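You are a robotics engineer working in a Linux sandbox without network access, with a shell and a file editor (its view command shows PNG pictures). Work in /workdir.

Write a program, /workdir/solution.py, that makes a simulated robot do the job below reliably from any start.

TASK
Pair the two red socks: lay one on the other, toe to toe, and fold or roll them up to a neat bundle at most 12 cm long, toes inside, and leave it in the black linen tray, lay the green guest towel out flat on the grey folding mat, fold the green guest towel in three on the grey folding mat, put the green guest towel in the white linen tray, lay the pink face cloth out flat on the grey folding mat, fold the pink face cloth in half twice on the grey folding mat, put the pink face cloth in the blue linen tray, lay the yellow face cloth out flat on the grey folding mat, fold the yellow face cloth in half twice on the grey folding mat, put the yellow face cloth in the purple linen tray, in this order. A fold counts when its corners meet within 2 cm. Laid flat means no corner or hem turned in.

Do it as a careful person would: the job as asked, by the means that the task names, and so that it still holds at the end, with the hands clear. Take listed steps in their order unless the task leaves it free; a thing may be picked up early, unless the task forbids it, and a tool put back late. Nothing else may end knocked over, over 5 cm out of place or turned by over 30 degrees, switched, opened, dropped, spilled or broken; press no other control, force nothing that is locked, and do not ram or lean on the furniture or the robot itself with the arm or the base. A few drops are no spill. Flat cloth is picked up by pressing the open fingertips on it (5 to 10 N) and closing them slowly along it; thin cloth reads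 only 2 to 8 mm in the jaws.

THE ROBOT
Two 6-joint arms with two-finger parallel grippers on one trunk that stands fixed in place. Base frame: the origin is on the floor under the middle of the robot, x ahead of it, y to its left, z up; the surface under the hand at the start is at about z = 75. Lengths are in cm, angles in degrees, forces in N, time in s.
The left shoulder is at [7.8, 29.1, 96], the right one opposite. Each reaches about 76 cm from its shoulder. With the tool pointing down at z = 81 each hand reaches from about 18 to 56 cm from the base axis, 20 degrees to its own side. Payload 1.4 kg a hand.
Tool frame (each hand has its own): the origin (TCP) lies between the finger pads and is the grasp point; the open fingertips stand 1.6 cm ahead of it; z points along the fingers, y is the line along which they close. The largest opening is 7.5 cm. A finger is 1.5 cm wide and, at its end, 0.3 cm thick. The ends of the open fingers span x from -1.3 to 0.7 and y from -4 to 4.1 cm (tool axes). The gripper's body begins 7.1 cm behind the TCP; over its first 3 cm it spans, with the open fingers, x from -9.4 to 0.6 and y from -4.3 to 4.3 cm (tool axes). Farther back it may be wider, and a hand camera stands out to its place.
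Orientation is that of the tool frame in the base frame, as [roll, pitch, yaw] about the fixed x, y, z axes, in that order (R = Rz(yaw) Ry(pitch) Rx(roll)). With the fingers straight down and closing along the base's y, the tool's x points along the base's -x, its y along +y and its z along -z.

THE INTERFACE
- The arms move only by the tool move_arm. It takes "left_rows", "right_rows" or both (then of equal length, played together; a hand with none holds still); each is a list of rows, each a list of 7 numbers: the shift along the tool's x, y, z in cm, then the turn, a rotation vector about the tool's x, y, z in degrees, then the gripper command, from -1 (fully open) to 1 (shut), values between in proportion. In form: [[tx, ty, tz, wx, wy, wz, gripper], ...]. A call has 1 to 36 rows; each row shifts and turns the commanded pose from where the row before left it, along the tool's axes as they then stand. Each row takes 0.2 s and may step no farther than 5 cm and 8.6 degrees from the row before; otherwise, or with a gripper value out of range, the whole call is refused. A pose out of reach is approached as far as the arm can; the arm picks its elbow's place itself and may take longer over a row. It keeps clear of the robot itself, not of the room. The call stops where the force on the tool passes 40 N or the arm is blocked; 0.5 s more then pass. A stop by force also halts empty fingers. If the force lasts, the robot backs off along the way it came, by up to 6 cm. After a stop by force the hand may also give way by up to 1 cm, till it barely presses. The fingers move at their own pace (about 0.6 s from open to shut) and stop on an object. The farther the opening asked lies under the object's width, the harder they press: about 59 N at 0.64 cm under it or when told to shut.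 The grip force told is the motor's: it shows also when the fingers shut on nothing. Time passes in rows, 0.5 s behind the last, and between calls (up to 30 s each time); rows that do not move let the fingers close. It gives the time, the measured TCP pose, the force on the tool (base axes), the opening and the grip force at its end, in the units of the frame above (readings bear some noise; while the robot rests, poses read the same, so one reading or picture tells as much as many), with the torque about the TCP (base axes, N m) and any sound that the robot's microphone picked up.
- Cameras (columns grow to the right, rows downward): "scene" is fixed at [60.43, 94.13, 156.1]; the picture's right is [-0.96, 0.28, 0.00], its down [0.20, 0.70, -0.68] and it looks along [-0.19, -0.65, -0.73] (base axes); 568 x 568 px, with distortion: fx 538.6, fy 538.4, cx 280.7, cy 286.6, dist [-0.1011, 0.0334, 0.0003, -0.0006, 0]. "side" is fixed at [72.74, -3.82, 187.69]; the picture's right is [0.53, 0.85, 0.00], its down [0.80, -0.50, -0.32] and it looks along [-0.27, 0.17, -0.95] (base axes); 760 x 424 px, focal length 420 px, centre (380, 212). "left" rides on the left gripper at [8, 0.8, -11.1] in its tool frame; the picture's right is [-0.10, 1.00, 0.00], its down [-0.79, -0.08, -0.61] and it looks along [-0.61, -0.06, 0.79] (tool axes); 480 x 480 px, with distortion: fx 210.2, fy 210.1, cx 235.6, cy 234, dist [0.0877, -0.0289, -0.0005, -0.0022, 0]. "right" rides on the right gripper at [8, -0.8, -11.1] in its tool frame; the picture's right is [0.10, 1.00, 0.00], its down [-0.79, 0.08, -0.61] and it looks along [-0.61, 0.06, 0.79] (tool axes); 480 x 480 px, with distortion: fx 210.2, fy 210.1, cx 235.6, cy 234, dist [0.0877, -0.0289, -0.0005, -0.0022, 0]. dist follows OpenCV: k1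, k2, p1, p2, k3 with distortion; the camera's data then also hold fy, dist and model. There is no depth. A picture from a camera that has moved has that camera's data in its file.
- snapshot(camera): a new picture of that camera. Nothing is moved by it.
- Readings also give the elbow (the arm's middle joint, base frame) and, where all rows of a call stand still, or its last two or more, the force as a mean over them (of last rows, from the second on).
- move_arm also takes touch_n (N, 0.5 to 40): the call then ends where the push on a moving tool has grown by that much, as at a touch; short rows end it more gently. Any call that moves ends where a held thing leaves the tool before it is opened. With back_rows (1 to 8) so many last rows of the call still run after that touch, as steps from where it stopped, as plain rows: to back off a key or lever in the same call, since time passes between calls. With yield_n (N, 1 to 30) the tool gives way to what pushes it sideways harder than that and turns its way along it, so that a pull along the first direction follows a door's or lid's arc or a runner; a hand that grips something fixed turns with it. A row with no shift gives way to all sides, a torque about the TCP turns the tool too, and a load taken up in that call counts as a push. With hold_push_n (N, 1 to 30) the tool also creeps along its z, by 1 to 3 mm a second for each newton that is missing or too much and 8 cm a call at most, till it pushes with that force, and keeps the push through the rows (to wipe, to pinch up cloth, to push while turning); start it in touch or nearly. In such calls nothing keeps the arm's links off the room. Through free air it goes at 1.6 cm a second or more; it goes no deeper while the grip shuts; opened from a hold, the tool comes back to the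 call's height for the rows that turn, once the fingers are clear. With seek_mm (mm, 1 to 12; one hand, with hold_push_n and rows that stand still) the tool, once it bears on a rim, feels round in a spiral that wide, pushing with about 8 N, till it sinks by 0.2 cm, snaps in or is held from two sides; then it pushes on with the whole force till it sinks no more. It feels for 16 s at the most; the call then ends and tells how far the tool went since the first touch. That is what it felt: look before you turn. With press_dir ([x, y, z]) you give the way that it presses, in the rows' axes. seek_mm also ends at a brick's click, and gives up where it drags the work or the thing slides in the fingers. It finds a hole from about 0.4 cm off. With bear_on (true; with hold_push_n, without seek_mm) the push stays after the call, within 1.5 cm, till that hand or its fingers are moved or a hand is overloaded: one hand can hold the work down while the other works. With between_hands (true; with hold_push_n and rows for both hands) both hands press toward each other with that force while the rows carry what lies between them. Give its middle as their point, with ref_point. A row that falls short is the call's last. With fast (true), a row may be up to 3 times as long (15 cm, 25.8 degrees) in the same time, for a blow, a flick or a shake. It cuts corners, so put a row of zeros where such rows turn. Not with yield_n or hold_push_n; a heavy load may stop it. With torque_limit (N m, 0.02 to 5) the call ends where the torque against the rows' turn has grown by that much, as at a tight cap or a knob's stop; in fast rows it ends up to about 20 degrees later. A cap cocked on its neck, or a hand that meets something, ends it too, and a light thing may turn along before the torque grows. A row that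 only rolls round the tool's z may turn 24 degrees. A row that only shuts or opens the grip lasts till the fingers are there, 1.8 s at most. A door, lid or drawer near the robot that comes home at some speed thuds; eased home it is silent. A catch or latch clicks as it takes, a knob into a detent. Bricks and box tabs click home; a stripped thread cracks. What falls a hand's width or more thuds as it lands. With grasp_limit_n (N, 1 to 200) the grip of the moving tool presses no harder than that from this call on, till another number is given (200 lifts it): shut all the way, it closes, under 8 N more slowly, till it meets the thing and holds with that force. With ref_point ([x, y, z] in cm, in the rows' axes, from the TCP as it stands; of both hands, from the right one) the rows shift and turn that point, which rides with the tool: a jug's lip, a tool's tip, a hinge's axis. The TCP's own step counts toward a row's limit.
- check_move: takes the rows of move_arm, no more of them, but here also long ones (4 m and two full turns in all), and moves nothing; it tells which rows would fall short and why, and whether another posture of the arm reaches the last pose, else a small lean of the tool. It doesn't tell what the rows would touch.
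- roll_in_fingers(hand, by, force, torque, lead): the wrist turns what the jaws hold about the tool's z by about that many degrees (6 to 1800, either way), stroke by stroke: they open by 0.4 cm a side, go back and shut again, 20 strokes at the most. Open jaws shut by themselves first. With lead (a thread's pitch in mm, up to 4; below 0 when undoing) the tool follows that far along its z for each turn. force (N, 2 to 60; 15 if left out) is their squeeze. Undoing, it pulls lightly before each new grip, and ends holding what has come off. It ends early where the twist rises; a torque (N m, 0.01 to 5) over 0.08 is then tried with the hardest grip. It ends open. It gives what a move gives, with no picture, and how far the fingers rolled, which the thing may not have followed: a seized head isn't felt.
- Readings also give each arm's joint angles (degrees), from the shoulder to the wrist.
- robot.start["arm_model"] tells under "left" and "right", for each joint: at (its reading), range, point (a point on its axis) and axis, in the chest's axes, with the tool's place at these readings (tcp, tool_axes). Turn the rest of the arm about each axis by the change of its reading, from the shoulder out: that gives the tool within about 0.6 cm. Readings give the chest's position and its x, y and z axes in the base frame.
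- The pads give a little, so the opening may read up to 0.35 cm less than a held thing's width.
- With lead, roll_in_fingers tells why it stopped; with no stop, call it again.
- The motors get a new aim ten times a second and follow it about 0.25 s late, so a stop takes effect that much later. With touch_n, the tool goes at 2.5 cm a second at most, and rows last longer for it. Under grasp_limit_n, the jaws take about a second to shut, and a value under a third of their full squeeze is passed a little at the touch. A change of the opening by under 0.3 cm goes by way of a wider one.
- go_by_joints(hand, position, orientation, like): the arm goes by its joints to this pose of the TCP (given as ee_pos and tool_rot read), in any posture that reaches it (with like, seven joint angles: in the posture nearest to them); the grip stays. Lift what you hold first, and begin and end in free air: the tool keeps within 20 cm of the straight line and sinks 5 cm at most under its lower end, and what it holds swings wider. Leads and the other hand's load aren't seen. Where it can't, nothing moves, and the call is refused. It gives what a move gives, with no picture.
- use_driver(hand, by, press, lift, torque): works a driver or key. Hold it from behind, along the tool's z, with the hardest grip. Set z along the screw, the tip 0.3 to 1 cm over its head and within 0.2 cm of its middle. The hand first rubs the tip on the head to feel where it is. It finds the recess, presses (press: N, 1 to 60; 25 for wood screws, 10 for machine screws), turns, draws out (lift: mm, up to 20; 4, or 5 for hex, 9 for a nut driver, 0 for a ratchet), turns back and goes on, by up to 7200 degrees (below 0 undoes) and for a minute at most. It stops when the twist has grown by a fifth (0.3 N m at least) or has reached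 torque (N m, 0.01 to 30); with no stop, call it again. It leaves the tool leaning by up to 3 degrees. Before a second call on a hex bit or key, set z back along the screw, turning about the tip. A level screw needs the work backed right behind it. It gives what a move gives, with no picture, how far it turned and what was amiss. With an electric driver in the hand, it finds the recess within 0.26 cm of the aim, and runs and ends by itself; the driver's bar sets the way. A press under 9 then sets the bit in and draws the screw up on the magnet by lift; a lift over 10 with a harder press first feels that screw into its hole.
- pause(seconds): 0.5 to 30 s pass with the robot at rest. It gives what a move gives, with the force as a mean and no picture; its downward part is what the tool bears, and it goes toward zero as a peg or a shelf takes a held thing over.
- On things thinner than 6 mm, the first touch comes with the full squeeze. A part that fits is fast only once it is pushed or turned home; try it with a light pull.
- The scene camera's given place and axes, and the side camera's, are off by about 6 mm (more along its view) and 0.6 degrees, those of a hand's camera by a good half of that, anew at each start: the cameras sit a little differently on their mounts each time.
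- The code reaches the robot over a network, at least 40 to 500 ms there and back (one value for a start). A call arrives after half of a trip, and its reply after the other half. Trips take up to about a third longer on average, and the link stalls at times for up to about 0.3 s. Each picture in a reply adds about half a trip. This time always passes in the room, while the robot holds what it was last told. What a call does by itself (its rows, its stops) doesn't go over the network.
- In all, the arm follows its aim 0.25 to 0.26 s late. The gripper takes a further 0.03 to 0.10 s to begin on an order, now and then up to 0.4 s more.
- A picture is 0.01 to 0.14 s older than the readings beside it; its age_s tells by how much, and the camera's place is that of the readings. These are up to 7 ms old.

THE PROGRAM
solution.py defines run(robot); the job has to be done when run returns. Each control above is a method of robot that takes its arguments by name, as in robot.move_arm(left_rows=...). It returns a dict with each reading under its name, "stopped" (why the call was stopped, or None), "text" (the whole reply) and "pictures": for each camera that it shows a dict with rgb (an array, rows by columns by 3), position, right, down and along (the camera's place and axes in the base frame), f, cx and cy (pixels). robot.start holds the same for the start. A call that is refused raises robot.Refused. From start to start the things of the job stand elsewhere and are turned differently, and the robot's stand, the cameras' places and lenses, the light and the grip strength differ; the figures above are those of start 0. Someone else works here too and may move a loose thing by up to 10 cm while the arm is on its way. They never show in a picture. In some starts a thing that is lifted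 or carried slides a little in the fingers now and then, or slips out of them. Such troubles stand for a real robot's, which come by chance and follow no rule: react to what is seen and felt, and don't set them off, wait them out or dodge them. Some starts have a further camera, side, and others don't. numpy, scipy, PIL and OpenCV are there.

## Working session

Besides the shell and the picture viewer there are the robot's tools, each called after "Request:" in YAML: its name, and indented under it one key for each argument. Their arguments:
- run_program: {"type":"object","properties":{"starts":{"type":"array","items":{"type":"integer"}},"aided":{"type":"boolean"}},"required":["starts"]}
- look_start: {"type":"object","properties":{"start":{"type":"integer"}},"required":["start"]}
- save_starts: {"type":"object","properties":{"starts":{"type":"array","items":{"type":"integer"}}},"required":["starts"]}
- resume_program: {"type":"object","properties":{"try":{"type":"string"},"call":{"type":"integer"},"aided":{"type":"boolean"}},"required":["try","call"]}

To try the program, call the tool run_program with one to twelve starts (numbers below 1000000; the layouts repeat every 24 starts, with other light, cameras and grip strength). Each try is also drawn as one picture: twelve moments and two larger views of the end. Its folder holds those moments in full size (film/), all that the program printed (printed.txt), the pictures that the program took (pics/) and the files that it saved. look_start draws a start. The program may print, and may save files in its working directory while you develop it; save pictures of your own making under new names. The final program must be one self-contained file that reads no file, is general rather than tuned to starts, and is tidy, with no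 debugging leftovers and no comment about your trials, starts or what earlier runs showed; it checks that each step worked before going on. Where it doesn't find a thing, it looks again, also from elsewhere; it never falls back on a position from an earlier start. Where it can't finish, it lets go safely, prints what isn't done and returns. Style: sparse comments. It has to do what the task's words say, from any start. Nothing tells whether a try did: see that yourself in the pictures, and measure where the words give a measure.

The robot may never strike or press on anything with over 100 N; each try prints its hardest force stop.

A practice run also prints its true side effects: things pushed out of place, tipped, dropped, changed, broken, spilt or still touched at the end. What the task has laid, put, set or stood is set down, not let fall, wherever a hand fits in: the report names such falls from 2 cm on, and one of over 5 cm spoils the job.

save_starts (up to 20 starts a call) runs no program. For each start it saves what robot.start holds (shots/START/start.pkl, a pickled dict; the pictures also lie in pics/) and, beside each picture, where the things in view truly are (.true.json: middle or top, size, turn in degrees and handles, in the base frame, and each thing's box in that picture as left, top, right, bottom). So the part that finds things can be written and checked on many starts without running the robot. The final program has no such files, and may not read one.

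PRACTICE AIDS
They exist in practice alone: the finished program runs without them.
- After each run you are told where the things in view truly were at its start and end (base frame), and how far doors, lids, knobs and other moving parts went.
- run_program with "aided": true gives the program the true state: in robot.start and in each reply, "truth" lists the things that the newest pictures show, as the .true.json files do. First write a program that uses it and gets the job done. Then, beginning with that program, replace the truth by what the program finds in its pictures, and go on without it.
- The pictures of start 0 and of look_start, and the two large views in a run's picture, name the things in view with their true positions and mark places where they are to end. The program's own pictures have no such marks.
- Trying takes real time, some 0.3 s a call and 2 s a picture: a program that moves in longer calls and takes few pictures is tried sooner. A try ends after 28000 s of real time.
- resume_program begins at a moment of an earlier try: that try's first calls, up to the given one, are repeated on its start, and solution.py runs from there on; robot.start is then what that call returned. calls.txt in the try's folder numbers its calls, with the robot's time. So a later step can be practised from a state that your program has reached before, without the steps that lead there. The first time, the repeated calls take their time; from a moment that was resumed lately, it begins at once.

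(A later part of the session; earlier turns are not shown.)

```bash
cd /workdir; cat src/h_fold.py
```

```text
# ---------------------------------------------------------------- folding and putting away

INSET = 2.2  # from a corner along the edge to the fingers


def arcs(grips, height, arc, count=9):
    """For each grip the way over to where it ends, `height` above the mat."""
    paths = {}
    for h, g in grips.items():
        way = at(g.ends, MAT_Z + height) - g.tip
        paths[h] = [(g.tip + way * (1 - math.cos(t)) / 2 + UP * arc * norm(way) / 2 * math.sin(t), g.turned(t / math.pi))
                    for t in np.linspace(0, math.pi, count + 1)[1:]]
    return paths


def handle(quad, way, bias=(0, 0)):
    """A point on the side that faces `way`, off its middle by the share `bias` of its length, and the outward normal."""
    k = side_facing(quad, way)
    a, b = np.roll(quad, -k, 0)[:2]
    return (a + b) / 2 + (b - a) * (unit(b - a) @ bias), outward(quad)[k]


class Folder(Spreader):
    """Folds linen and lays it into its tray."""

    def edge_spot(self, edge, out, layers, skew=0.0, give=12, deeper=0.0, **more):
        """A spot on a straight edge; thick edges need a deeper bite and a lower outer finger."""
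        bite, lip, dip = 1.9 + deeper + 0.5 * self.misses(edge), 1.0, 4.0
        if layers > 1:
            bite, lip = bite + self.robot.vary("bite", 0.4, 0.75) * (layers - 1), self.robot.vary("lip", 0.6, 1.1)
            dip += self.robot.vary("dip", 5.0, 9.0, 14.0) * (layers - 1) ** 0.6
        return Spot(edge - bite * out, heading(out) + skew, give, bite + lip, layers, dip, **more)

    def plan_over(self, spots):
        """Cost and grips for turning these spots over, with either hand at each."""
        plans = []
        for hands in (HANDS, HANDS[::-1]):
            cost, grips = self.plan_pinch(dict(zip(hands, spots)))
            plans.append((cost if cost >= BLOCKED else cost + self.route(arcs(grips, 1.2, 0.6, 3))[0], grips))
        return cheapest(plans)

    def plan_fold(self, quad, k, past, tuck=0.0):
        """Cost, grips and outward heading for laying the corners of side k `past` those across from them.
        The corner farther from the left arm is set in by `tuck`."""
        (a, b, c, d), out, plans = np.roll(quad, -k, 0), outward(quad)[k], []
        farther = np.sign(norm(a - arm_base("left")) - norm(b - arm_base("left")))
        for inset in (INSET, 3.5, 5.0):
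            spots = []
            for s, corner, goal in ((1, a, d), (-1, b, c)):
                edge = corner + s * inset * unit(b - a)
                spot = self.edge_spot(edge, out, 1, -10 * s, 17, turn=20 * s, over=True)
                spot.ends = goal + s * (inset + tuck * (s == farther)) * unit(c - d) + (edge - spot.point) - past * out
                spots.append(spot)
            cost, grips = self.plan_over(spots)
            plans.append((cost + 1.5 * (inset - INSET), grips, out))
            if not BLOCKED < cost < 2.5 * BLOCKED:
                break
        return cheapest(plans)

    def plan_narrow_fold(self, quad, way, bias, past):
        """The same for one hand and the short, double side that faces `way`."""
        (edge, out), goal = handle(quad, way, bias), handle(quad, -way, bias)[0]
        spot = self.edge_spot(edge, out, 2, over=True)
        spot.ends = goal + (edge - spot.point) - past * out
        return (*self.plan_over([spot]), out)

    def turn_over(self, outline, grips, height, arc, away=0.0):
        if not self.pinch(outline, grips):
            return False
        paths = arcs(grips, height, arc)
        self.carry(paths, 2.5)
        self.robot.say("over", *[x for h in grips for x in (self.tip(h) - paths[h][-1][0], self.force(h), self.gap(h))]); self.robot.extra_look(grips)  #DEV
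        self.let_go(grips, away={h: away * unit(g.ends - g.tip[:2]) for h, g in grips.items()})
        return True

    def inspect(self, linen, around, size, layers, stage):
        """The piece's outline, if it is a neat rectangle of that size."""
        outline = self.survey(linen.colour, around, CLOTH_Z + 0.25 * (layers - 1))[0]
        quad = outline.quad()
        neat = outline.misfit(quad) < 1.2 + self.slack and off_square(quad, size) < 1.8 + self.slack
        neat = self.robot.note(stage, linen, outline, neat, size=size)  #DEV
        if not neat:
            raise Upset(f"the {linen.name} lies askew")
        return outline

    def fold(self, linen, outline, plan, act, layers, sizes, stage):
        """Makes the fold that `plan` finds for the piece's corners. Returns the outline and the way the crease faces."""
        self.robot.fresh()  #DEV
        for _ in range(4):
            cost, grips, crease = plan(outline.quad())
            self.robot.planned(stage, linen, outline, cost, grips, crease)  #DEV
            if cost >= BLOCKED:
                break
            if act(outline, grips):
                return self.inspect(linen, self.bound(grips, crease, sizes[1]), sizes[1], layers[1], stage), crease
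            outline = self.inspect(linen, outline.pts, sizes[0], layers[0], "again")
        raise Upset(f"can't get hold of the {linen.name}")

    def bound(self, grips, crease, size):
        """Roughly where a piece lies after a fold."""
        return rectangle(np.mean([g.ends for g in grips.values()], 0) + 3 * crease, heading(crease), (min(size) + 3, max(size)))

    def fold_in_four(self, linen, outline):
        """Returns the outline, its size and layers, and a function that finds where to lift it."""
        whole, half, quarter = (np.divide(linen.size, parts) for parts in ((1, 1), (1, 2), (2, 2)))

        def first(quad):
            plans = [self.plan_fold(quad, k, self.robot.vary("past", 0.5, 1.0), self.robot.vary("tuck", 0.0, 1.2)) for k in range(4)]
            return min(plans, key=lambda plan: plan[0] - plan[2][0])

        def second(quad):
            bias = -crease * self.robot.vary("place", 0.0, 0.2)
            plans = [self.plan_narrow_fold(quad, s * perp(crease), bias, self.robot.vary("past", 0.3, 1.0)) for s in (1, -1)]
            return min(plans, key=lambda plan: plan[0] + 2 * unit(arm_base("left") - quad.mean(0)) @ plan[2])

        def handles(quad):
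            by = self.robot.vary("by", "mid", "near", "corner", "hem", "spine", "knot")
            if by in ("corner", "knot"):
                s = 1 if by == "knot" else -1
                return [(quad[(quad @ (s * (spine + crease))).argmax()], unit(s * (spine + crease)), 1.2 * (s < 0))]
            way, bias = {"mid": (-spine, 0 * crease), "near": (-spine, -0.22 * crease), "hem": (-crease, -0.15 * spine), "spine": (spine, 0 * crease)}[by]
            return [(*handle(quad, way, bias), 0.0)]

        outline, crease = self.fold(linen, outline, first, lambda *a: self.turn_over(*a, 1.8, self.robot.vary("arc", 0.55, 0.8), self.robot.vary("away", 0, 1.5)),
                                    (1, 2), (whole, half), "half")
        outline, spine = self.fold(linen, outline, second, lambda *a: self.turn_over(*a, self.robot.vary("end", 1.9, 2.6), self.robot.vary("arc", 0.6, 0.9), self.robot.vary("away", 0, 1.5)),
                                   (2, 4), (half, quarter), "quarter")
        return outline, quarter, 4, handles

    def plan_lift(self, quad, k):
        """Cost and grips for taking side k by its corners to turn it across the robot's front, and the way to the robot."""
        (a, b), out, plans = np.roll(quad, -k, 0)[:2], outward(quad)[k], []
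        for hands, skew, inset in itertools.product((HANDS, HANDS[::-1]), (10, 30), (INSET, 3.5)):
            over, spots = hands[0] == "left", {}
            turn = wrap(self.world.x[2] + 180 * over - heading(out))
            for h, s, corner in zip(hands, (1, -1), (a, b)):
                spots[h] = self.edge_spot(corner + s * inset * unit(b - a), out, 1, -skew * s, 12 + skew / 2, over=over,
                                          ends=self.berth(21, 10)[:2] + (0, 10 * SIDE[h]), turn=turn + 2 * skew * s * over)
            cost, grips = self.plan_pinch(spots)
            plans.append((cost + skew / 30 + 1.5 * (inset - INSET), grips, -toward(self.world.x[2])))
        return cheapest(plans)

    def far_end(self, linen, guess, ahead):
        """The middle of the piece's end that faces `ahead`, and its outward normal, seen while the hands are full."""
        views = [self.look(name, **({"own": False} if name in HANDS else {})) for name in HANDS + ("scene",)]
        patch, steps = Patch(views, linen.colour, guess, 16), np.arange(-7, 7, 0.1)
        rays = guess + np.arange(-9, 9.1, 0.5)[:, None, None] * perp(ahead) + steps[:, None] * ahead
        value = patch.at(rays)
        hit = (value[:, :-8] > 0.3) & (value[:, 4:-4] > 0) & (value[:, 5:-3] <= 0) & (value[:, 8:] < -0.3)
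        pts = np.array([ray[4 + np.flatnonzero(hits)[-1]] for ray, hits in zip(rays, hit) if hits.any()])
        self.robot.keep("end", views, edge=pts); self.robot.say("far end", len(pts))  #DEV
        if len(pts) < 8:
            return guess, ahead
        for _ in range(2):
            mid, along = line_through(pts)
            off = np.abs(cross(along, pts - mid))
            pts = pts[off <= max(0.3, np.quantile(off, 0.75))]
        along = along if np.ptp(pts @ along) > 9 else perp(ahead)
        return meeting((mid, along), (guess, ahead)), -perp(along)

    def lay_doubled(self, linen, outline, grips):
        """Lifts the towel by one end, lays it down toward the robot and brings that end back over a third of it."""
        if not self.pinch(outline, grips):
            return False
        length, ahead = linen.size[0], toward(self.world.x[2])
        span = norm(grips["left"].spot.point - grips["right"].spot.point) - self.robot.vary("loose", 0.2, 0.8)
        far = self.berth(span, 0)[:2] + 10.5 * ahead

        def way(*stops):
            return [at(far - back * ahead, MAT_Z + height) for back, height in stops]

        self.hoist(grips, *way((0, length)), span)
        down = spaced(way((0, length), (0, length - 2.5), (26, 11.5)), 5) + way((26.5, 10.3), (23.5, 8.8), (20.5, 7), (18, 4.7))
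        self.carry(self.abreast(grips, down, span), 3.0)
        end, out = self.far_end(linen, far, ahead)
        turn = wrap(heading(out) - heading(ahead))
        goal = end - out * (self.robot.vary("reach", 13.6, 14.4) + 1.9)
        self.robot.say("doubling", end - far, turn, self.gap("left"), self.gap("right")); self.robot.landed(linen, end, far, turn)  #DEV
        self.carry({h: [(at(goal + perp(out) * SIDE[h] * span / 2 - out * back, MAT_Z + height), rot([0, 0, turn]) @ g.turned(1))
                        for back, height in ((0.8, 3.2), (0, 1.8))] for h, g in grips.items()}, 1.5)
        self.let_go(grips, away={h: out * self.robot.vary("away", 0, 1.5) for h in HANDS})
        return True

    def fold_in_three(self, linen, outline):
        whole, part, third = (np.multiply(linen.size, (share, 1)) for share in (1, 2 / 3, 1 / 3))

        def first(quad):
            return cheapest([self.plan_lift(quad, k) for k in np.argsort(sides(quad))[:2]])

        def second(quad):
            return self.plan_fold(quad, side_facing(quad, -crease), self.robot.vary("past", 0.0, 0.7))

        def handles(quad):
            by = self.robot.vary("by", "end", "end", "flap", "spine")
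            return [(*handle(quad, way), 0.0) for way in {"end": (perp(crease), -perp(crease)), "flap": (crease,), "spine": (-crease,)}[by]]

        outline, crease = self.fold(linen, outline, first, functools.partial(self.lay_doubled, linen), (1, 2), (whole, part), "part")
        outline, _ = self.fold(linen, outline, second, lambda *a: self.turn_over(*a, 2.3, self.robot.vary("arc", 0.55, 0.8), self.robot.vary("away", 0, 1.5)),
                               (2, 3), (part, third), "third")
        return outline, third, 3, handles

    def plan_stow(self, quad, handles, layers, tray):
        """Cost, grips, the heading along which to lay the piece into the tray, and how much of it hangs."""
        plans, k = [], sides(quad).argmax()
        lie = heading(quad[(k + 1) % 4] - quad[k] + quad[(k + 2) % 4] - quad[(k + 3) % 4])
        for (edge, out, deeper), side in itertools.product(handles, range(0, 4, 1 + (tray.size[0] > tray.size[1]))):
            shortest = wrap(tray.yaw + 90 * side - lie)
            for h, turn in itertools.product(HANDS, (shortest, shortest - math.copysign(360, shortest))):
                spot, way = self.edge_spot(edge, out, layers, deeper=deeper, turn=turn), heading(out) + turn
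                spot.ends = tray.centre + rot([0, 0, turn])[:2, :2] @ (spot.point - quad.mean(0)) + 0.5 * toward(way)
                if abs(turn) < 230 and norm(spot.ends - arm_base(h)) < 70:
                    cost, grips = self.plan_pinch({h: spot})
                    R, hang = grips[h].turned(1), ((spot.point - quad) @ out).max()
                    cost += 2 * self.route({h: [(at(spot.ends - toward(way) * hang, MAT_Z + hang + 5), R),
                                                (at(spot.ends, MAT_Z + 1.5), R)]})[0]
                    plans.append((cost + abs(turn) / 180, grips, way, hang))
        return cheapest(plans + [(99.0, None, 0.0, 0.0)])

    def moved_tray(self, hand, tray):
        """How far the tray has been turned, if it was moved, judged from the hand that hovers over it and the fixed camera."""
        centre, yaw = tray.centre, tray.yaw
        views = [self.look(hand), self.look("scene")]
        seen = tray.update(views)
        self.robot.keep("recheck", views); self.robot.say("recheck", seen, tray.centre - centre, self.robot.tray_error(tray))  #DEV
        if not seen or norm(tray.centre - centre) < 2.5:
            tray.centre, tray.yaw = centre, yaw
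        return wrap(tray.yaw - yaw, 90)

    def lay_in(self, grips, tray, way, hang, layers):
        """Peels the piece off the mat, carries it hanging and lays it into the tray, trailing."""
        (h, grip), = grips.items()
        back, top = at(toward(grip.out + 180), 0), MAT_Z + hang + 5.5
        drag, ends = self.robot.vary("drag", 0.0, 1.5) + hang / 25, grip.ends - tray.centre
        peel = self.robot.vary("peel", 0.85, 0.3)
        up = [grip.tip + (peel * back + UP) * hang * t for t in (0.3, 0.6, 0.9)]
        over = spaced([up[-1], at(up[-1], top), at(grip.ends - toward(way) * (hang + drag - 1), top)])
        shares = np.r_[[0] * len(up), np.linspace(0, 1, len(over))]
        self.carry({h: [(p, grip.turned(t)) for p, t in zip(up + over, shares)]}, 3.5)
        turn = self.moved_tray(h, tray)
        ahead, R = at(toward(way + turn), 0), rot([0, 0, turn]) @ grip.turned(1)
        R2 = tipped(ahead[:2], -self.robot.vary("tilt", 0, 30)) @ R
        end = at(tray.centre, MAT_Z + 0.6 + 0.25 * layers) + rot([0, 0, turn]) @ at(ends, 0)
        run, fall = ahead * (hang + drag - 1), UP * (hang - 1)
        down = [(at(end - run, top), R)] + [(end - run * (1 - t - 0.3 * t * (1 - t)) + fall * (1 - t + 0.3 * t * (1 - t)),
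                                             between((end, R), (end, R2), t)[1]) for t in np.linspace(0, 1, 6)]
        self.carry({h: down}, 2.0)
        self.robot.say("in", self.tip(h) - end, self.force(h), self.gap(h)); self.robot.extra_look(grips)  #DEV
        self.let_go(grips, self.robot.vary("open", 2.0, 3.5))

    def stow(self, linen, outline, size, layers, handles):
        tray = self.find_tray(linen.tray)
        self.robot.fresh()  #DEV
        for _ in range(4):
            quad = outline.quad()
            cost, grips, way, hang = self.plan_stow(quad, handles(quad), layers, tray)
            if cost >= BLOCKED:
                self.robot.say('blocked', cost, self.robot.V)  #DEV
                cost, grips, way, hang = self.plan_stow(quad, [(*handle(quad, out), 0.0) for out in outward(quad)], layers, tray)
                self.robot.V["by"] = (0, "any")  #DEV
            self.robot.planned("stow", linen, outline, cost, grips, toward(way))  #DEV
            if cost >= 2 * BLOCKED:
                raise Failed(f"can't bring the {linen.name} to the {linen.tray} linen tray")
            if self.pinch(outline, grips):
                self.lay_in(grips, tray, way, hang, layers)
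                outline = self.inspect(linen, tray.corners(), size, layers, "stowed")
                if tray.beyond(outline.pts).max() < 1.0 + self.slack:
                    return
                break
            outline = self.inspect(linen, outline.pts, size, layers, "again")
        raise Upset(f"the {linen.name} isn't in its tray")

    def do_linen(self, linen):
        fold = self.fold_in_three if linen.size[0] > linen.size[1] else self.fold_in_four
        for attempt, self.slack in enumerate((0.0, 0.0, 0.0, 0.3, 0.6, 1.0)):
            try:
                return self.stow(linen, *fold(linen, self.lay_out(linen, attempt > 0)))
            except Upset as upset:
                self.robot.say("UPSET", upset)  #DEV
                self.stand_down()
        raise Failed(f"the {linen.name} won't fold neatly")
```

```bash
cd /workdir; cat src/i_socks.py src/dev.py src/x_dev.py
```

```text
# ---------------------------------------------------------------- socks

SOCK_AREA, SOCK_LENGTH = 182.0, 31.0
SOCK_BITE = 2.0


def flat_sock(outline, most):
    """The piece as a sock, if it is as long as one and covers at most `most` times as much."""
    if not 0.75 < outline.area / SOCK_AREA < most or outline.length() < 0.8 * SOCK_LENGTH:
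        return None
    sock = Sock(outline)
    return sock if abs(sock.length - SOCK_LENGTH) < 2.5 else None


class Valet(Folder):
    """Pairs the socks, too."""

    def end_spot(self, end, way, bite, lip, layers=1, dip=4.0, **more):
        bite += 0.6 * self.misses(end)
        return Spot(end - bite * way, heading(way), 25, bite + lip, layers, dip, **more), bite

    def plan_stack(self, top, low):
        """Cost and grips for laying one sock on the other by toe and cuff."""
        spots = []
        for end, way, goal, goal_way, bite, past in ((top.cuff, top.leg, low.cuff, low.leg, SOCK_BITE, 0.9),
                                                     (top.toe, top.foot, low.toe, low.foot, SOCK_BITE + 0.4, 1.5)):
            spot, bite = self.end_spot(end, way, bite, 1.2, turn=wrap(heading(goal_way) - heading(way)))
            spot.ends = goal - (bite - past) * goal_way
            spots.append(spot)
        plans = []
        for hands in (HANDS, HANDS[::-1]):
            cost, grips = self.plan_pinch(dict(zip(hands, spots)))
            cost += self.route({h: [(at(g.ends, MAT_Z + 1.2), g.turned(1))] for h, g in grips.items()})[0]
            plans.append((cost + abs(spots[0].turn) / 20, grips, top, low))
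        return cheapest(plans)

    def stack(self, socks):
        """Lifts one sock by its ends and trails it onto the other, heel first. False if that can't be done."""
        cost, grips, top, low = min((self.plan_stack(*pair) for pair in (socks, socks[::-1])),
                                    key=lambda plan: plan[0] + norm(plan[3].bend - self.on_mat(-6, 0)) / 3)
        self.robot.say("stack", cost, top.bend, low.bend)  #DEV
        if cost >= BLOCKED:
            return False
        if self.pinch(top.outline, grips):
            heel = at(low.bend - sum(g.ends for g in grips.values()) / 2, 0)
            sag, heel, paths = norm(heel), unit(heel), {}
            for h, g in grips.items():
                end = at(g.ends, MAT_Z + 1.2)
                stops = [g.tip, g.tip + heel * 2 + UP * (sag + 5), end + heel * (sag + 3) + UP * (sag + 4), end + heel * 1.5 + UP * 0.8]
                paths[h] = [(p, g.turned(min(1, k / 5))) for k, p in enumerate(
                    [p for a, b in zip(stops, stops[1:]) for p in np.linspace(a, b, 4)[1:]] + [end])]
            self.carry(paths, 3.0)
            self.let_go(grips)
        return True

    def straighten(self, outline, lane):
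        """Takes a sock, or a tangle of both, by one end and lays it across the mat, toe to the right."""
        P, plans = outline.pts, []
        for p in (P[i] for i in np.unravel_index(spatial.distance.cdist(P, P).argmax(), (len(P),) * 2)):
            way = unit(p - outline.cells[np.linalg.norm(outline.cells - p, axis=1) < 6].mean(0))
            spot = self.end_spot(p, way, 3.0, 1.0)[0]
            plans += [self.plan_pinch({h: spot}) for h in HANDS if self.misses(p) < 2]
        cost, grips = cheapest(plans + [(BLOCKED, None)])
        grips = grips if cost < BLOCKED else self.any_hold(outline)
        if self.pinch(outline, grips):
            self.drape(grips, SOCK_LENGTH, (lane,), (90, 270))

    def fold_socks(self, outline, plan, height):
        """One fold of the pair; the outline after it."""
        for _ in range(3):
            cost, grips = self.plan_over([plan(outline)])
            done = cost < BLOCKED and self.turn_over(outline, grips, height, 0.75)
            before, outline = outline, self.survey("red", outline.pts, CLOTH_Z + 0.8)[0]
            self.robot.socks("fold", outline)  #DEV
            if done and outline.length() < 0.75 * before.length():
                return outline
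            if abs(outline.length() - before.length()) > 2.5:
                break
        raise Upset("the socks won't fold")

    def bundle(self, pair):
        """Folds the feet onto the legs, then the heels over the toes. Returns the outline."""
        def feet(outline):
            sock = Sock(outline)
            spot, bite = self.end_spot(sock.toe, sock.foot, 3.0, 1.2, 2, self.robot.vary("toedip", 7.0, 13.0))
            inner = perp(sock.leg) * np.sign(cross(sock.leg, sock.foot))
            spot.ends = sock.bend + sock.leg * (norm(sock.toe - sock.bend) - bite - self.robot.vary("short", 3.8, 4.8)) + self.robot.vary("inner", 1.0, 1.8) * inner
            spot.turn = wrap(heading(sock.leg) - heading(-sock.foot))
            return spot

        def heels(outline):
            rel = outline.cells - outline.centre
            along = (rel @ pair.leg)[np.abs(cross(pair.leg, rel)) < 1]
            spot, _ = self.end_spot(outline.centre + pair.leg * along.min(), -pair.leg, 3.0, 1.6, 4, self.robot.vary("heeldip", 12.0, 18.0))
            spot.ends = outline.centre + pair.leg * (along.max() - self.robot.vary("cover", -0.5, -1.5, 0.8))
            return spot

        outline = self.fold_socks(self.fold_socks(pair.outline, feet, 1.5), heels, 2.6)
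        if outline.length() > 11.8 + self.slack:
            raise Upset("the bundle is too long")
        return outline

    def stow_bundle(self, outline, along):
        """Grips the bundle across its whole width, so that it stays shut, and sets it down in the black tray."""
        tray = self.find_tray("black")
        for _ in range(3):
            spot = Spot(outline.centre - perp(along) * 3.75, heading(perp(along)), 15, 7.5, 1.3, 0.0)
            cost, grips = cheapest([(cost + max(0.0, norm(tray.centre - arm_base(h)) - 55), grips)
                                    for h in HANDS for cost, grips in [self.plan_pinch({h: spot})]])
            if self.pinch(outline, grips, hover=6):
                break
            outline = self.survey("red", outline.pts, CLOTH_Z + 1.0)[0]
            if outline.length() > 11.8 + self.slack:
                raise Upset("the bundle has come open")
        else:
            raise Upset("can't get hold of the bundle")
        (h, grip), = grips.items()
        way = unit(tray.centre - arm_base(h))
        short = way * np.clip(norm(tray.centre - arm_base(h)) - 64, 0, 2.5)
        over = spaced([grip.tip, grip.tip + UP * 12, at(tray.centre - short, MAT_Z + 14)])
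        turn = wrap(heading(way) - grip.yaw)
        self.carry({h: [(p, tool_frame(grip.yaw + turn * t)) for p, t in zip(over, np.linspace(0, 1, len(over)))]})
        self.moved_tray(h, tray)
        self.carry({h: [(at(tray.centre - short, MAT_Z + z), tool_frame(heading(way))) for z in (14, 8, 2)]})
        self.robot.say("in", self.tip(h), self.force(h), self.gap(h))  #DEV
        self.let_go(grips, 5.0, {h: -way * 2}, 7.0)
        outline = self.survey("red", tray.corners(), CLOTH_Z + 1.2)[0]
        self.robot.socks("stowed", outline)  #DEV
        if outline.length() > 14.5 + self.slack or tray.beyond(outline.pts).max() > 1.5 + self.slack:
            raise Upset("the bundle isn't neatly in its tray")

    def do_socks(self):
        around, self.slack, afresh = self.world.mat(shrink=2), self.robot.vary("sockslack", 0.0), False
        for _ in range(16):
            pieces = self.survey("red", around)[:2]
            self.robot.socks("look", pieces[0])  #DEV
            socks = [None if afresh else flat_sock(piece, 1.2 if len(pieces) == 2 else 1.45) for piece in pieces]
            around, afresh = np.concatenate([self.world.mat(shrink=2)] + [piece.pts for piece in pieces]), False
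            try:
                if len(pieces) == 1 and socks[0]:
                    return self.stow_bundle(self.bundle(socks[0]), socks[0].leg)
                if not (len(pieces) == 2 and all(socks) and self.stack(socks)):
                    k = socks.index(None) if None in socks else int(np.argmax([piece.centre[0] for piece in pieces]))
                    rest = pieces[k - 1].centre - self.on_mat(0, 0)
                    self.straighten(pieces[k], -3 if len(pieces) == 1 else -7 if rest[0] > 0 else 9)
                elif not self.missed:
                    around = min(pieces, key=lambda piece: norm(piece.centre - self.tip("left")[:2] / 2 - self.tip("right")[:2] / 2)).pts
            except Upset as upset:
                self.robot.say("UPSET", upset)  #DEV
                self.stand_down()
                self.slack, afresh, around = self.slack + 0.3, True, None
        raise Failed("the red socks won't make a neat bundle")
import os, pickle, time, json, traceback
class TimeUp(BaseException): pass
TRAYNAME={'black':'linen sock','white':'linen towel','blue':'linen pink','purple':'linen yellow'}
def plain(v):
    if isinstance(v,np.ndarray): return np.round(v,2).tolist()
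    if isinstance(v,(np.floating,float)): return round(float(v),3)
    if isinstance(v,(np.integer,np.bool_)): return v.item()
    if isinstance(v,dict): return {k:plain(x) for k,x in v.items()}
    if isinstance(v,(list,tuple)): return [plain(x) for x in v]
    return v
def fold_error(stage,C,quad):
    """oracle: how far corners that should meet are apart"""
    C=C[:,:2]; D=np.linalg.norm(C[:,None]-C,axis=-1)
    if stage=='half': return min(max(D[0,1],D[2,3]),max(D[1,2],D[0,3]))
    if stage=='quarter': return D.max()
    if stage=='third': return np.linalg.norm(quad[:,None]-C,axis=-1).min(1).max()
    pairs=[(0,1),(2,3)] if D[0,1]+D[2,3]<D[1,2]+D[0,3] and abs(D[0,1]-25)<4 else [(1,2),(3,0)]
    d=np.sort(np.linalg.norm(C[:,None]-quad,axis=-1).min(1)); return max(d[1],abs(d[2]-13),abs(d[3]-13))
class Tap:
    """dev only: records every call"""
    def __init__(self, robot, cap=1e9):
        self.r=robot; self.start=robot.start; self.Refused=robot.Refused; self.t0=time.time(); self.time=robot.start.get('time_s',0); self.cap=cap
        self.f=open('log.pkl','wb'); self.out=open('say.txt','w'); self.n=0; self.P={}; self.V={}; self.plan={}
        self.no=int(os.getcwd().split('start')[-1].split('_')[0]); self.T={}; self.take(robot.start); self.k=0; self.rng=np.random.default_rng(self.no+int(self.t0)%1000*1000)
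        self.use_oracle=False
    def take(self,r):
        k=0
        for t in r.get('truth',[]):
            n=t['name']
            if n=='red sock': n+=str(k); k+=1
            self.T[n]=t
    def __getattr__(self, name):
        def call(**kw):
            if time.time()-self.t0>self.cap: raise TimeUp()
            r=getattr(self.r,name)(**kw); self.n+=1
            self.take(r)
            if 'time_s' in r: self.time=r['time_s']
            pickle.dump((name,kw,{k:v for k,v in r.items() if k!='pictures'},time.time()-self.t0),self.f); self.f.flush()
            if name=='move_arm':
                w=[l for l in r['text'].split('\n') if not l.startswith(('time_s','left_','right_','chest','left joints allow','right joints allow','stops so far')) and 'changed by as much' not in l]
                if w: self.say('   !',' | '.join(w).replace(', approached as far as the arm can','')[:200])
            return r
        return call
    def say(self,*a):
        f=lambda x:np.round(x,2 if np.size(x)==1 else 1).tolist() if isinstance(x,(np.ndarray,float,np.floating)) else x
        print('[#%d %.0f/%.0f]'%(self.n,self.time,time.time()-self.t0),*[str(f(x)).replace(', ',',') for x in a],file=self.out,flush=True)
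    def off(self):
        return at(self.rig.world.x[:2]-np.array(self.T['grey folding mat']['top'][:2]),0)
    def true(self,name,key='own_corners'):
        return np.array(self.T[name][key])+self.off() if name in self.T and 'grey folding mat' in self.T else None
    def tray_error(self,tray):
        t=self.true(TRAYNAME[tray.colour],'top')
        return None if t is None else tray.centre-t[:2]
    def keep(self,tag,views,found=(),**more):
        self.k+=1; os.makedirs('v',exist_ok=True)
        vs=[]
        for view in views:
            d={k:v for k,v in view.__dict__.items() if k not in('ch','free')}; d['free']=np.packbits(view.free>0.5); d['cast']=self.rig.world.cast.get(view.name); vs.append(d)
        pickle.dump(dict(views=vs,mat=self.rig.world.x[:3].copy(),T=dict(self.T),n=self.n,pts=[o.pts for o in found],z=found[0].patch.z if found else 75.7,**more),open('v/%03d_%s.pkl'%(self.k,tag),'wb'))
    def extra_look(self,hands,cam=None):
        if self.P.get('extra'):
            for h in ([cam] if cam else hands): self.keep('extra',[self.rig.look(h,own=False)])
    def vary(self,name,*options,names=None):
        if name in self.P: return self.P[name]
        if name not in self.V:
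            i=self.rng.integers(len(options)); self.V[name]=(i,names[i] if names else options[i])
        return options[self.V[name][0]]
    def fresh(self,*names):
        self.V={k:v for k,v in self.V.items() if names and k not in names}
    def result(self,**kw):
        kw.update(k=self.k,no=self.no,n=self.n,t=self.time,V={k:v[1] for k,v in self.V.items()})
        print(json.dumps(plain(kw)),file=open('res.jsonl','a'))
    def oracle(self,linen,rated,known):
        C=self.true(linen.name)
        if C is None: return self.say('   cand',[round(p,2) for c,p in rated if p>0.15])
        pickle.dump((self.k,linen.colour,known),open('known.pkl','ab'))
        d=[np.linalg.norm(C[:,:2]-c.point,axis=1).min() for c,_ in rated]
        self.say('   cand',[(round(p,2),round(float(x),1)) for (c,p),x in zip(rated,d) if p>0.15 or x<2])
    def pinched(self,grips):
        f=self.rig; self.say('shut',*[x for h in grips for x in (f.tip(h),f.force(h),f.gap(h),f.now[h+'_gripper_force'])])
        for h,g in grips.items():
            self.result(what='pinch',hand=h,gap=f.gap(h),tip=g.tip,point=g.spot.point,out=g.out,opening=g.spot.opening,dip=g.spot.dip,layers=g.spot.layers,force=f.force(h),height=g.spot.height,over=g.spot.over,lean=math.degrees(math.acos(min(1,-g.axes[2,2]))))
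    def planned(self,stage,linen,outline,cost,grips,way):
        self.say('PLAN',stage,cost,list(grips or ()),way,{k:v[1] for k,v in self.V.items()})
        self.plan=dict(q0=outline.quad(),C0=self.true(linen.name),way=way,cost=cost,k0=self.k,grips={h:(g.spot.point,g.spot.ends,g.out) for h,g in (grips or {}).items()})
    def note(self,stage,linen,outline,verdict=None,**more):
        q=outline.quad(); C=self.true(linen.name); err=None; t=self.T.get(linen.name,{})
        if C is not None and stage not in('flat','again'):
            err=fold_error({'stowed':'third' if linen.colour=='green' else 'quarter'}.get(stage,stage.split('_')[-1]),C,q)
        self.say('NOTE',stage,verdict,sides(q),'misfit',outline.misfit(q),'off',off_square(q,more.get('size',linen.size)),'err',err,t.get('lies_open'),t.get('top_z'),C)
        tray=self.rig.trays[linen.tray]
        self.result(what=stage,name=linen.name,C=C,quad=q,misfit=outline.misfit(q),err=err,verdict=verdict,open=t.get('lies_open'),top=t.get('top_z'),
                    tray=(tray.centre,tray.yaw),F=self.true(linen.name,'corners'),**(self.plan if stage!='flat' else {}),**more)
        if self.use_oracle and err is not None: return err<self.use_oracle or stage=='stowed'
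        return verdict
    def landed(self,linen,end,far,turn):
        self.result(what='landed',C=self.true(linen.name),end=end,far=far,turn=turn)
    def socks(self,stage,outline):
        T=None
        if 'red sock1' in self.T: T=np.array([np.r_[self.true('red sock%d'%k),[self.true('red sock%d'%k,'neck')]] for k in (0,1)])
        self.say('SOCKS',stage,outline.area,outline.length(),None if T is None else np.linalg.norm(T[0]-T[1],axis=1))
        self.result(what='sock'+stage,T=T,area=outline.area,length=outline.length(),centre=outline.centre,F=[self.true('red sock%d'%k,'corners') for k in (0,1)] if T is not None else None)
class Lab(Valet):
    """dev experiment: one linen over and over, a make-believe tray on the mat, nudges by the truth"""
    virtual=True
    def find_tray(self,colour):
        if colour=='black' or not self.virtual: return super().find_tray(colour)
        t=Tray(colour,TRAY_SIZES[colour]); t.virtual=True; r=self.robot.rng
        t.centre=self.on_mat(r.uniform(-2,1),float(np.clip(12-self.world.x[1],-8,5))); t.yaw=r.uniform(-12,12)+(r.uniform(-30,30) if colour!='white' else 0)
        return t
    def moved_tray(self,hand,tray):
        return 0.0 if hasattr(tray,'virtual') else super().moved_tray(hand,tray)
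    def plan_pinch(self,spots):
        if getattr(self,'stowing',0) and 'right' in spots: return 99.0,super().plan_pinch(spots)[1]
        return super().plan_pinch(spots)
    def plan_stow(self,*a):
        self.stowing=1
        try: return super().plan_stow(*a)
        finally: self.stowing=0
    def fold(self,linen,outline,plan,act,layers,sizes,stage):
        outline,crease=super().fold(linen,outline,plan,act,layers,sizes,stage); tap=self.robot; r=tap.rng
        if stage=='part': return outline,crease
        keep=dict(tap.V)
        if r.random()<P_IRON:
            tap.fresh(); q=outline.quad(); e,out=handle(q,crease); L=sides(q)[side_facing(q,crease)]
            tap.planned('iron',linen,outline,0,{},crease); push=tap.vary('ipush',8.0,20.0)
            for s in ((-0.25,0.25) if L>18 else (0,)):
                self.stroke(outline,e-out*0.9+perp(out)*L*s,perp(out)*0.01,layers[1],push,perp(out),6.0)
            outline=self.survey(linen.colour,outline.pts,outline.patch.z)[0]; tap.note('iron_'+stage,linen,outline,True,size=sizes[1])
        if r.random()<P_NUDGE:
            tap.fresh(); q=outline.quad(); C=tap.true(linen.name); mid=q.mean(0)
            open_=q[np.argsort(q@crease)[:2]]; best=None
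            for c in open_:
                near=C[np.linalg.norm(C[:,:2]-c,axis=1)<5]
                if len(near)<(2 if stage!='third' else 1): continue
                top=near[near[:,2].argmax()][:2]; goal=c if stage=='third' else near[np.argsort(near[:,2])[:-1]][:,:2].mean(0)
                if best is None or norm(goal-top)>norm(best[1]-best[0]): best=top,goal
            if best is not None:
                top,goal=best; d=goal-top; d=unit(d)*np.clip(norm(d),1.0,2.5); inward=outward(q)[(outward(q)@(top-mid))>0]; inward=-inward.sum(0) if len(inward)==2 else unit(mid-top)*1.4
                p=top+inward*tap.vary('in',1.8,3.2); tap.planned('nudge',linen,outline,0,{},d); tap.plan['at']=p; tap.plan['corner']=top
                self.stroke(outline,p,d*1.2,layers[1],tap.vary('npush',1.0,2.5,6.0))
                outline=self.survey(linen.colour,outline.pts,outline.patch.z)[0]; tap.note('nudge_'+stage,linen,outline,True,size=sizes[1])
        return outline,crease
    def cycle(self,linen,afresh):
        self.slack=0.5; tap=self.robot
        fold=self.fold_in_three if linen.size[0]>linen.size[1] else self.fold_in_four
        outline,size,layers,handles=fold(linen,self.lay_out(linen,afresh))
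        self.virtual=time.time()-tap.t0<CAP-LAST
        self.stow(linen,outline,size,layers,handles)
        return not self.virtual
def run(robot):
    tap=Tap(robot,CAP); f=Lab(tap); tap.rig=f; tap.use_oracle=ORACLE; tap.P.update(FIXED)
    try:
        f.get_bearings()
        tap.say('trays',*[x for t in f.found_trays() for x in (t.colour,t.centre,tap.tray_error(t))])
        try: tap.say('JOB socks'); f.do_socks(); tap.say('DONE socks')
        except Exception: tap.say('FAILED',traceback.format_exc()[-600:]); f.stand_down()
        L=LINENS[tap.no%3]; bad=0
        for n in range(CYCLES):
            try:
                tap.say('JOB',L.name)
                if f.cycle(L,n>0): break
                tap.say('DONE',L.name)
            except Upset as u: tap.say('UPSET',u); f.stand_down()
            except Exception:
                tap.say('FAILED',traceback.format_exc()[-600:]); f.stand_down(); bad+=1
                if bad>3: break
        f.stand_down(); tap.say('END')
    except (Exception,TimeUp): tap.say('ABORT',traceback.format_exc()[-300:])
CAP=4500; LAST=700; CYCLES=30; ORACLE=5.0; P_IRON=0.25; P_NUDGE=0.5; FIXED=dict(extra=0,sockslack=2.5)
```

```bash
cd /workdir; cat tools/zoom.py; cat tools/res.py; cat tools/q1.py; cat tools/q2.py; cat tools/ed.py; ls tools
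```

```text
"""zoom.py COLS SIZE HALF run:k ...: upright virtual camera aimed at the cloth, from every kept view"""
import sys; sys.path.insert(0,'/workdir/tools')
from vs import *
def aim(v,c,half,size,T=None):
    w=G['unit'](c-v.pos); r=G['unit'](np.cross(w,[0,0,1.0])) if abs(w[2])<0.97 else np.array([0,-1.0,0]); r=G['unit'](r-w*(r@w)); d=np.cross(w,r)
    g=np.indices((size,size)).transpose(1,2,0)*(2*half/(size-1))-half
    im=cv2.remap(v.rgb,v.project(c+g[...,1:]*r+g[...,:1]*d).astype(np.float32),None,cv2.INTER_CUBIC)[:,:,::-1].copy()
    def px(p):
        e=p-v.pos; e=e*(np.linalg.norm(c-v.pos)/(e@w)); return tuple(np.round((np.array([e@r,e@d])+half)*(size-1)/(2*half)).astype(int).tolist())
    return (255*(im/255.)**0.75).astype(np.uint8),px
if __name__=='__main__':
    ims=[]; size=int(sys.argv[2])
    for a in sys.argv[4:]:
        run,ks=a.split(':'); pre,s=run.split('_')
        for k in ks.split(','):
            for f in glob.glob(f'/workdir/runs/{pre}_start{s}/v/{int(k):03d}_*'):
                d=lv(f); off=np.r_[d['mat'][:2]-np.array(d['T']['grey folding mat']['top'][:2]),0]; col=os.environ.get('COL') or ['green','pink','yellow'][int(s)%3]
                ts=[t for n,t in d['T'].items() if n.startswith(col) and 'own_corners' in t]; c=np.array(ts[0]['middle'])+off; c[2]=76.3
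                for vd in d['views'][:int(os.environ.get('NV',1))]:
                    im,px=aim(mkview(vd),c,float(sys.argv[3]),size)
                    if not os.environ.get('PLAIN'):
                        for t in ts:
                            for j,p in enumerate(t['own_corners']): cv2.circle(im,px(np.array(p)+off),3,[(255,0,0),(0,0,0),(255,255,255),(255,0,255)][j],1)
                    cv2.putText(im,s+' '+os.path.basename(f)[:-4],(4,14),0,0.45,(0,255,255),1); ims.append(im)
    cv2.imwrite('/workdir/view/a.png',sheet(ims,int(sys.argv[1]))); print(len(ims))
import json,glob,sys,numpy as np
def load(pre='009'):
    R=[]
    for f in sorted(glob.glob(f'/workdir/runs/{pre}_start*/res.jsonl')):
        for l in open(f):
            r=json.loads(l); r['run']=f.split('/')[-2]; R.append(r)
    return R
if __name__=='__main__':
    R=load(sys.argv[1])
    for w in sys.argv[2].split(','):
        print('==',w)
        for r in R:
            if r['what']==w:
                q=np.array(r['quad']); s=np.linalg.norm(np.roll(q,-1,0)-q,axis=1)
                print(r['no'],'k%d'%r['k'],r['name'][:3],'t%d'%r['t'],'err',r['err'] and round(r['err'],1),int(bool(r['verdict'])),'mis %.1f'%r['misfit'],np.round(s,1).tolist(),'top',r['top'],'open',r['open'],'way',np.round(r.get('way',0),1).tolist(),'/'.join(h[0] for h in r.get('grips',{})),' '.join(f'{k}={v}' for k,v in r['V'].items()))
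import sys; sys.path.insert(0,'/workdir/tools')
from res import *
for pre in sys.argv[2:]:
  R=load(pre); P={}
  for r in R:
    if r['what']=='pinch': P[r['run'],r['hand']]=r
    if r['what']==sys.argv[1] and r['C0'] is not None and len(r['grips'])==2:
        u=-np.array(r['way']); C0=np.array(r['C0']); C=np.array(r['C']); o=np.argsort(C0[:,:2]@u); out=[]
        for h,(pt,ends,_) in r['grips'].items():
            pt=np.array(pt); ends=np.array(ends); m=o[:2][np.linalg.norm(C0[o[:2],:2]-pt,axis=1).argmin()]; f=o[2:][np.linalg.norm(C0[o[2:],:2]-ends,axis=1).argmin()]; p=P[r['run'],h]
            out.append('%s bite%4.1f tip%4.1f gap%.2f aim%4.1f top%4.1f/z%.1f low%4.1f'%(h[0],(pt-C0[m,:2])@u,(np.array(p['tip'][:2])-C0[m,:2])@u,p['gap'],(ends-C0[f,:2])@u,(C[m,:2]-ends)@u,C[m,2]-75.3,(C[f,:2]-C0[f,:2])@u))
        print(r['no'],'k%3d'%r['k'],' | '.join(out),' '.join(f'{k[:2]}{x}' for k,x in r['V'].items() if k in('arc','away','anchor1','push','end','tilt')))
import sys; sys.path.insert(0,'/workdir/tools')
from res import *
R=load(sys.argv[1]); last={}
for r in R:
    if r['what']=='half': last[r['run']]=r
    if r['what']=='quarter' and r['C0'] is not None:
        h=last[r['run']]; u=-np.array(r['way']); v=-np.array(h['way']); v=v-u*(u@v); v/=np.linalg.norm(v)
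        C0=np.array(r['C0']); C=np.array(r['C']); H0=np.array(h['C0'])
        moved1=(H0[:,:2]@v)<np.median(H0[:,:2]@v); moved2=(C0[:,:2]@u)<np.median(C0[:,:2]@u)
        L=[np.flatnonzero((moved1==a)&(moved2==b)) for a,b in((0,0),(1,0),(1,1),(0,1))]
        if any(len(x)!=1 for x in L): continue
        L=[x[0] for x in L]; f=lambda d:'(%4.1f %4.1f)'%(d[:2]@u,d[:2]@v)
        print(r['no'],'k%3d'%r['k'],'before 2-1',f(C0[L[1]]-C0[L[0]]),'3-4',f(C0[L[2]]-C0[L[3]]),'| after',*[f(C[k]-C[L[0]]) for k in L[1:]],'z',np.round(C[L,2]-75.3,1),'err %.1f'%r['err'],'top',r['top'],' '.join(f'{k[:3]}={x}' for k,x in r['V'].items()))
def sub(f,*pairs):
    s=open('/workdir/src/'+f).read()
    for a,b in zip(pairs[::2],pairs[1::2]):
        assert s.count(a)==1,(f,a,s.count(a)); s=s.replace(a,b)
    open('/workdir/src/'+f,'w').write(s)
def cut(f,a,b,new):
    s=open('/workdir/src/'+f).read(); i=s.index(a); j=s.index(b,i) if b else len(s); open('/workdir/src/'+f,'w').write(s[:i]+new+s[j:])
calls.py
corners.py
ed.py
fake.py
feas.py
fitc.py
flat.py
lg.py
pinches.py
q1.py
q2.py
q3.py
replay.py
res.py
sel.py
sheet.py
sim
slow.py
vs.py
zoom.py
```

```bash
cd /workdir; ls runs/012_start62 runs/012_start62/film | head -40
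```

```text
runs/012_start62:
calls.txt
film
film.png
known.pkl
log.pkl
pics
printed.txt
res.jsonl
say.txt
solution.py
v

runs/012_start62/film:
00_0s.png
01_45s.png
02_93s.png
03_139s.png
04_224s.png
05_320s.png
06_504s.png
07_691s.png
08_855s.png
09_1005s.png
10_1251s.png
11_1437s.png
```

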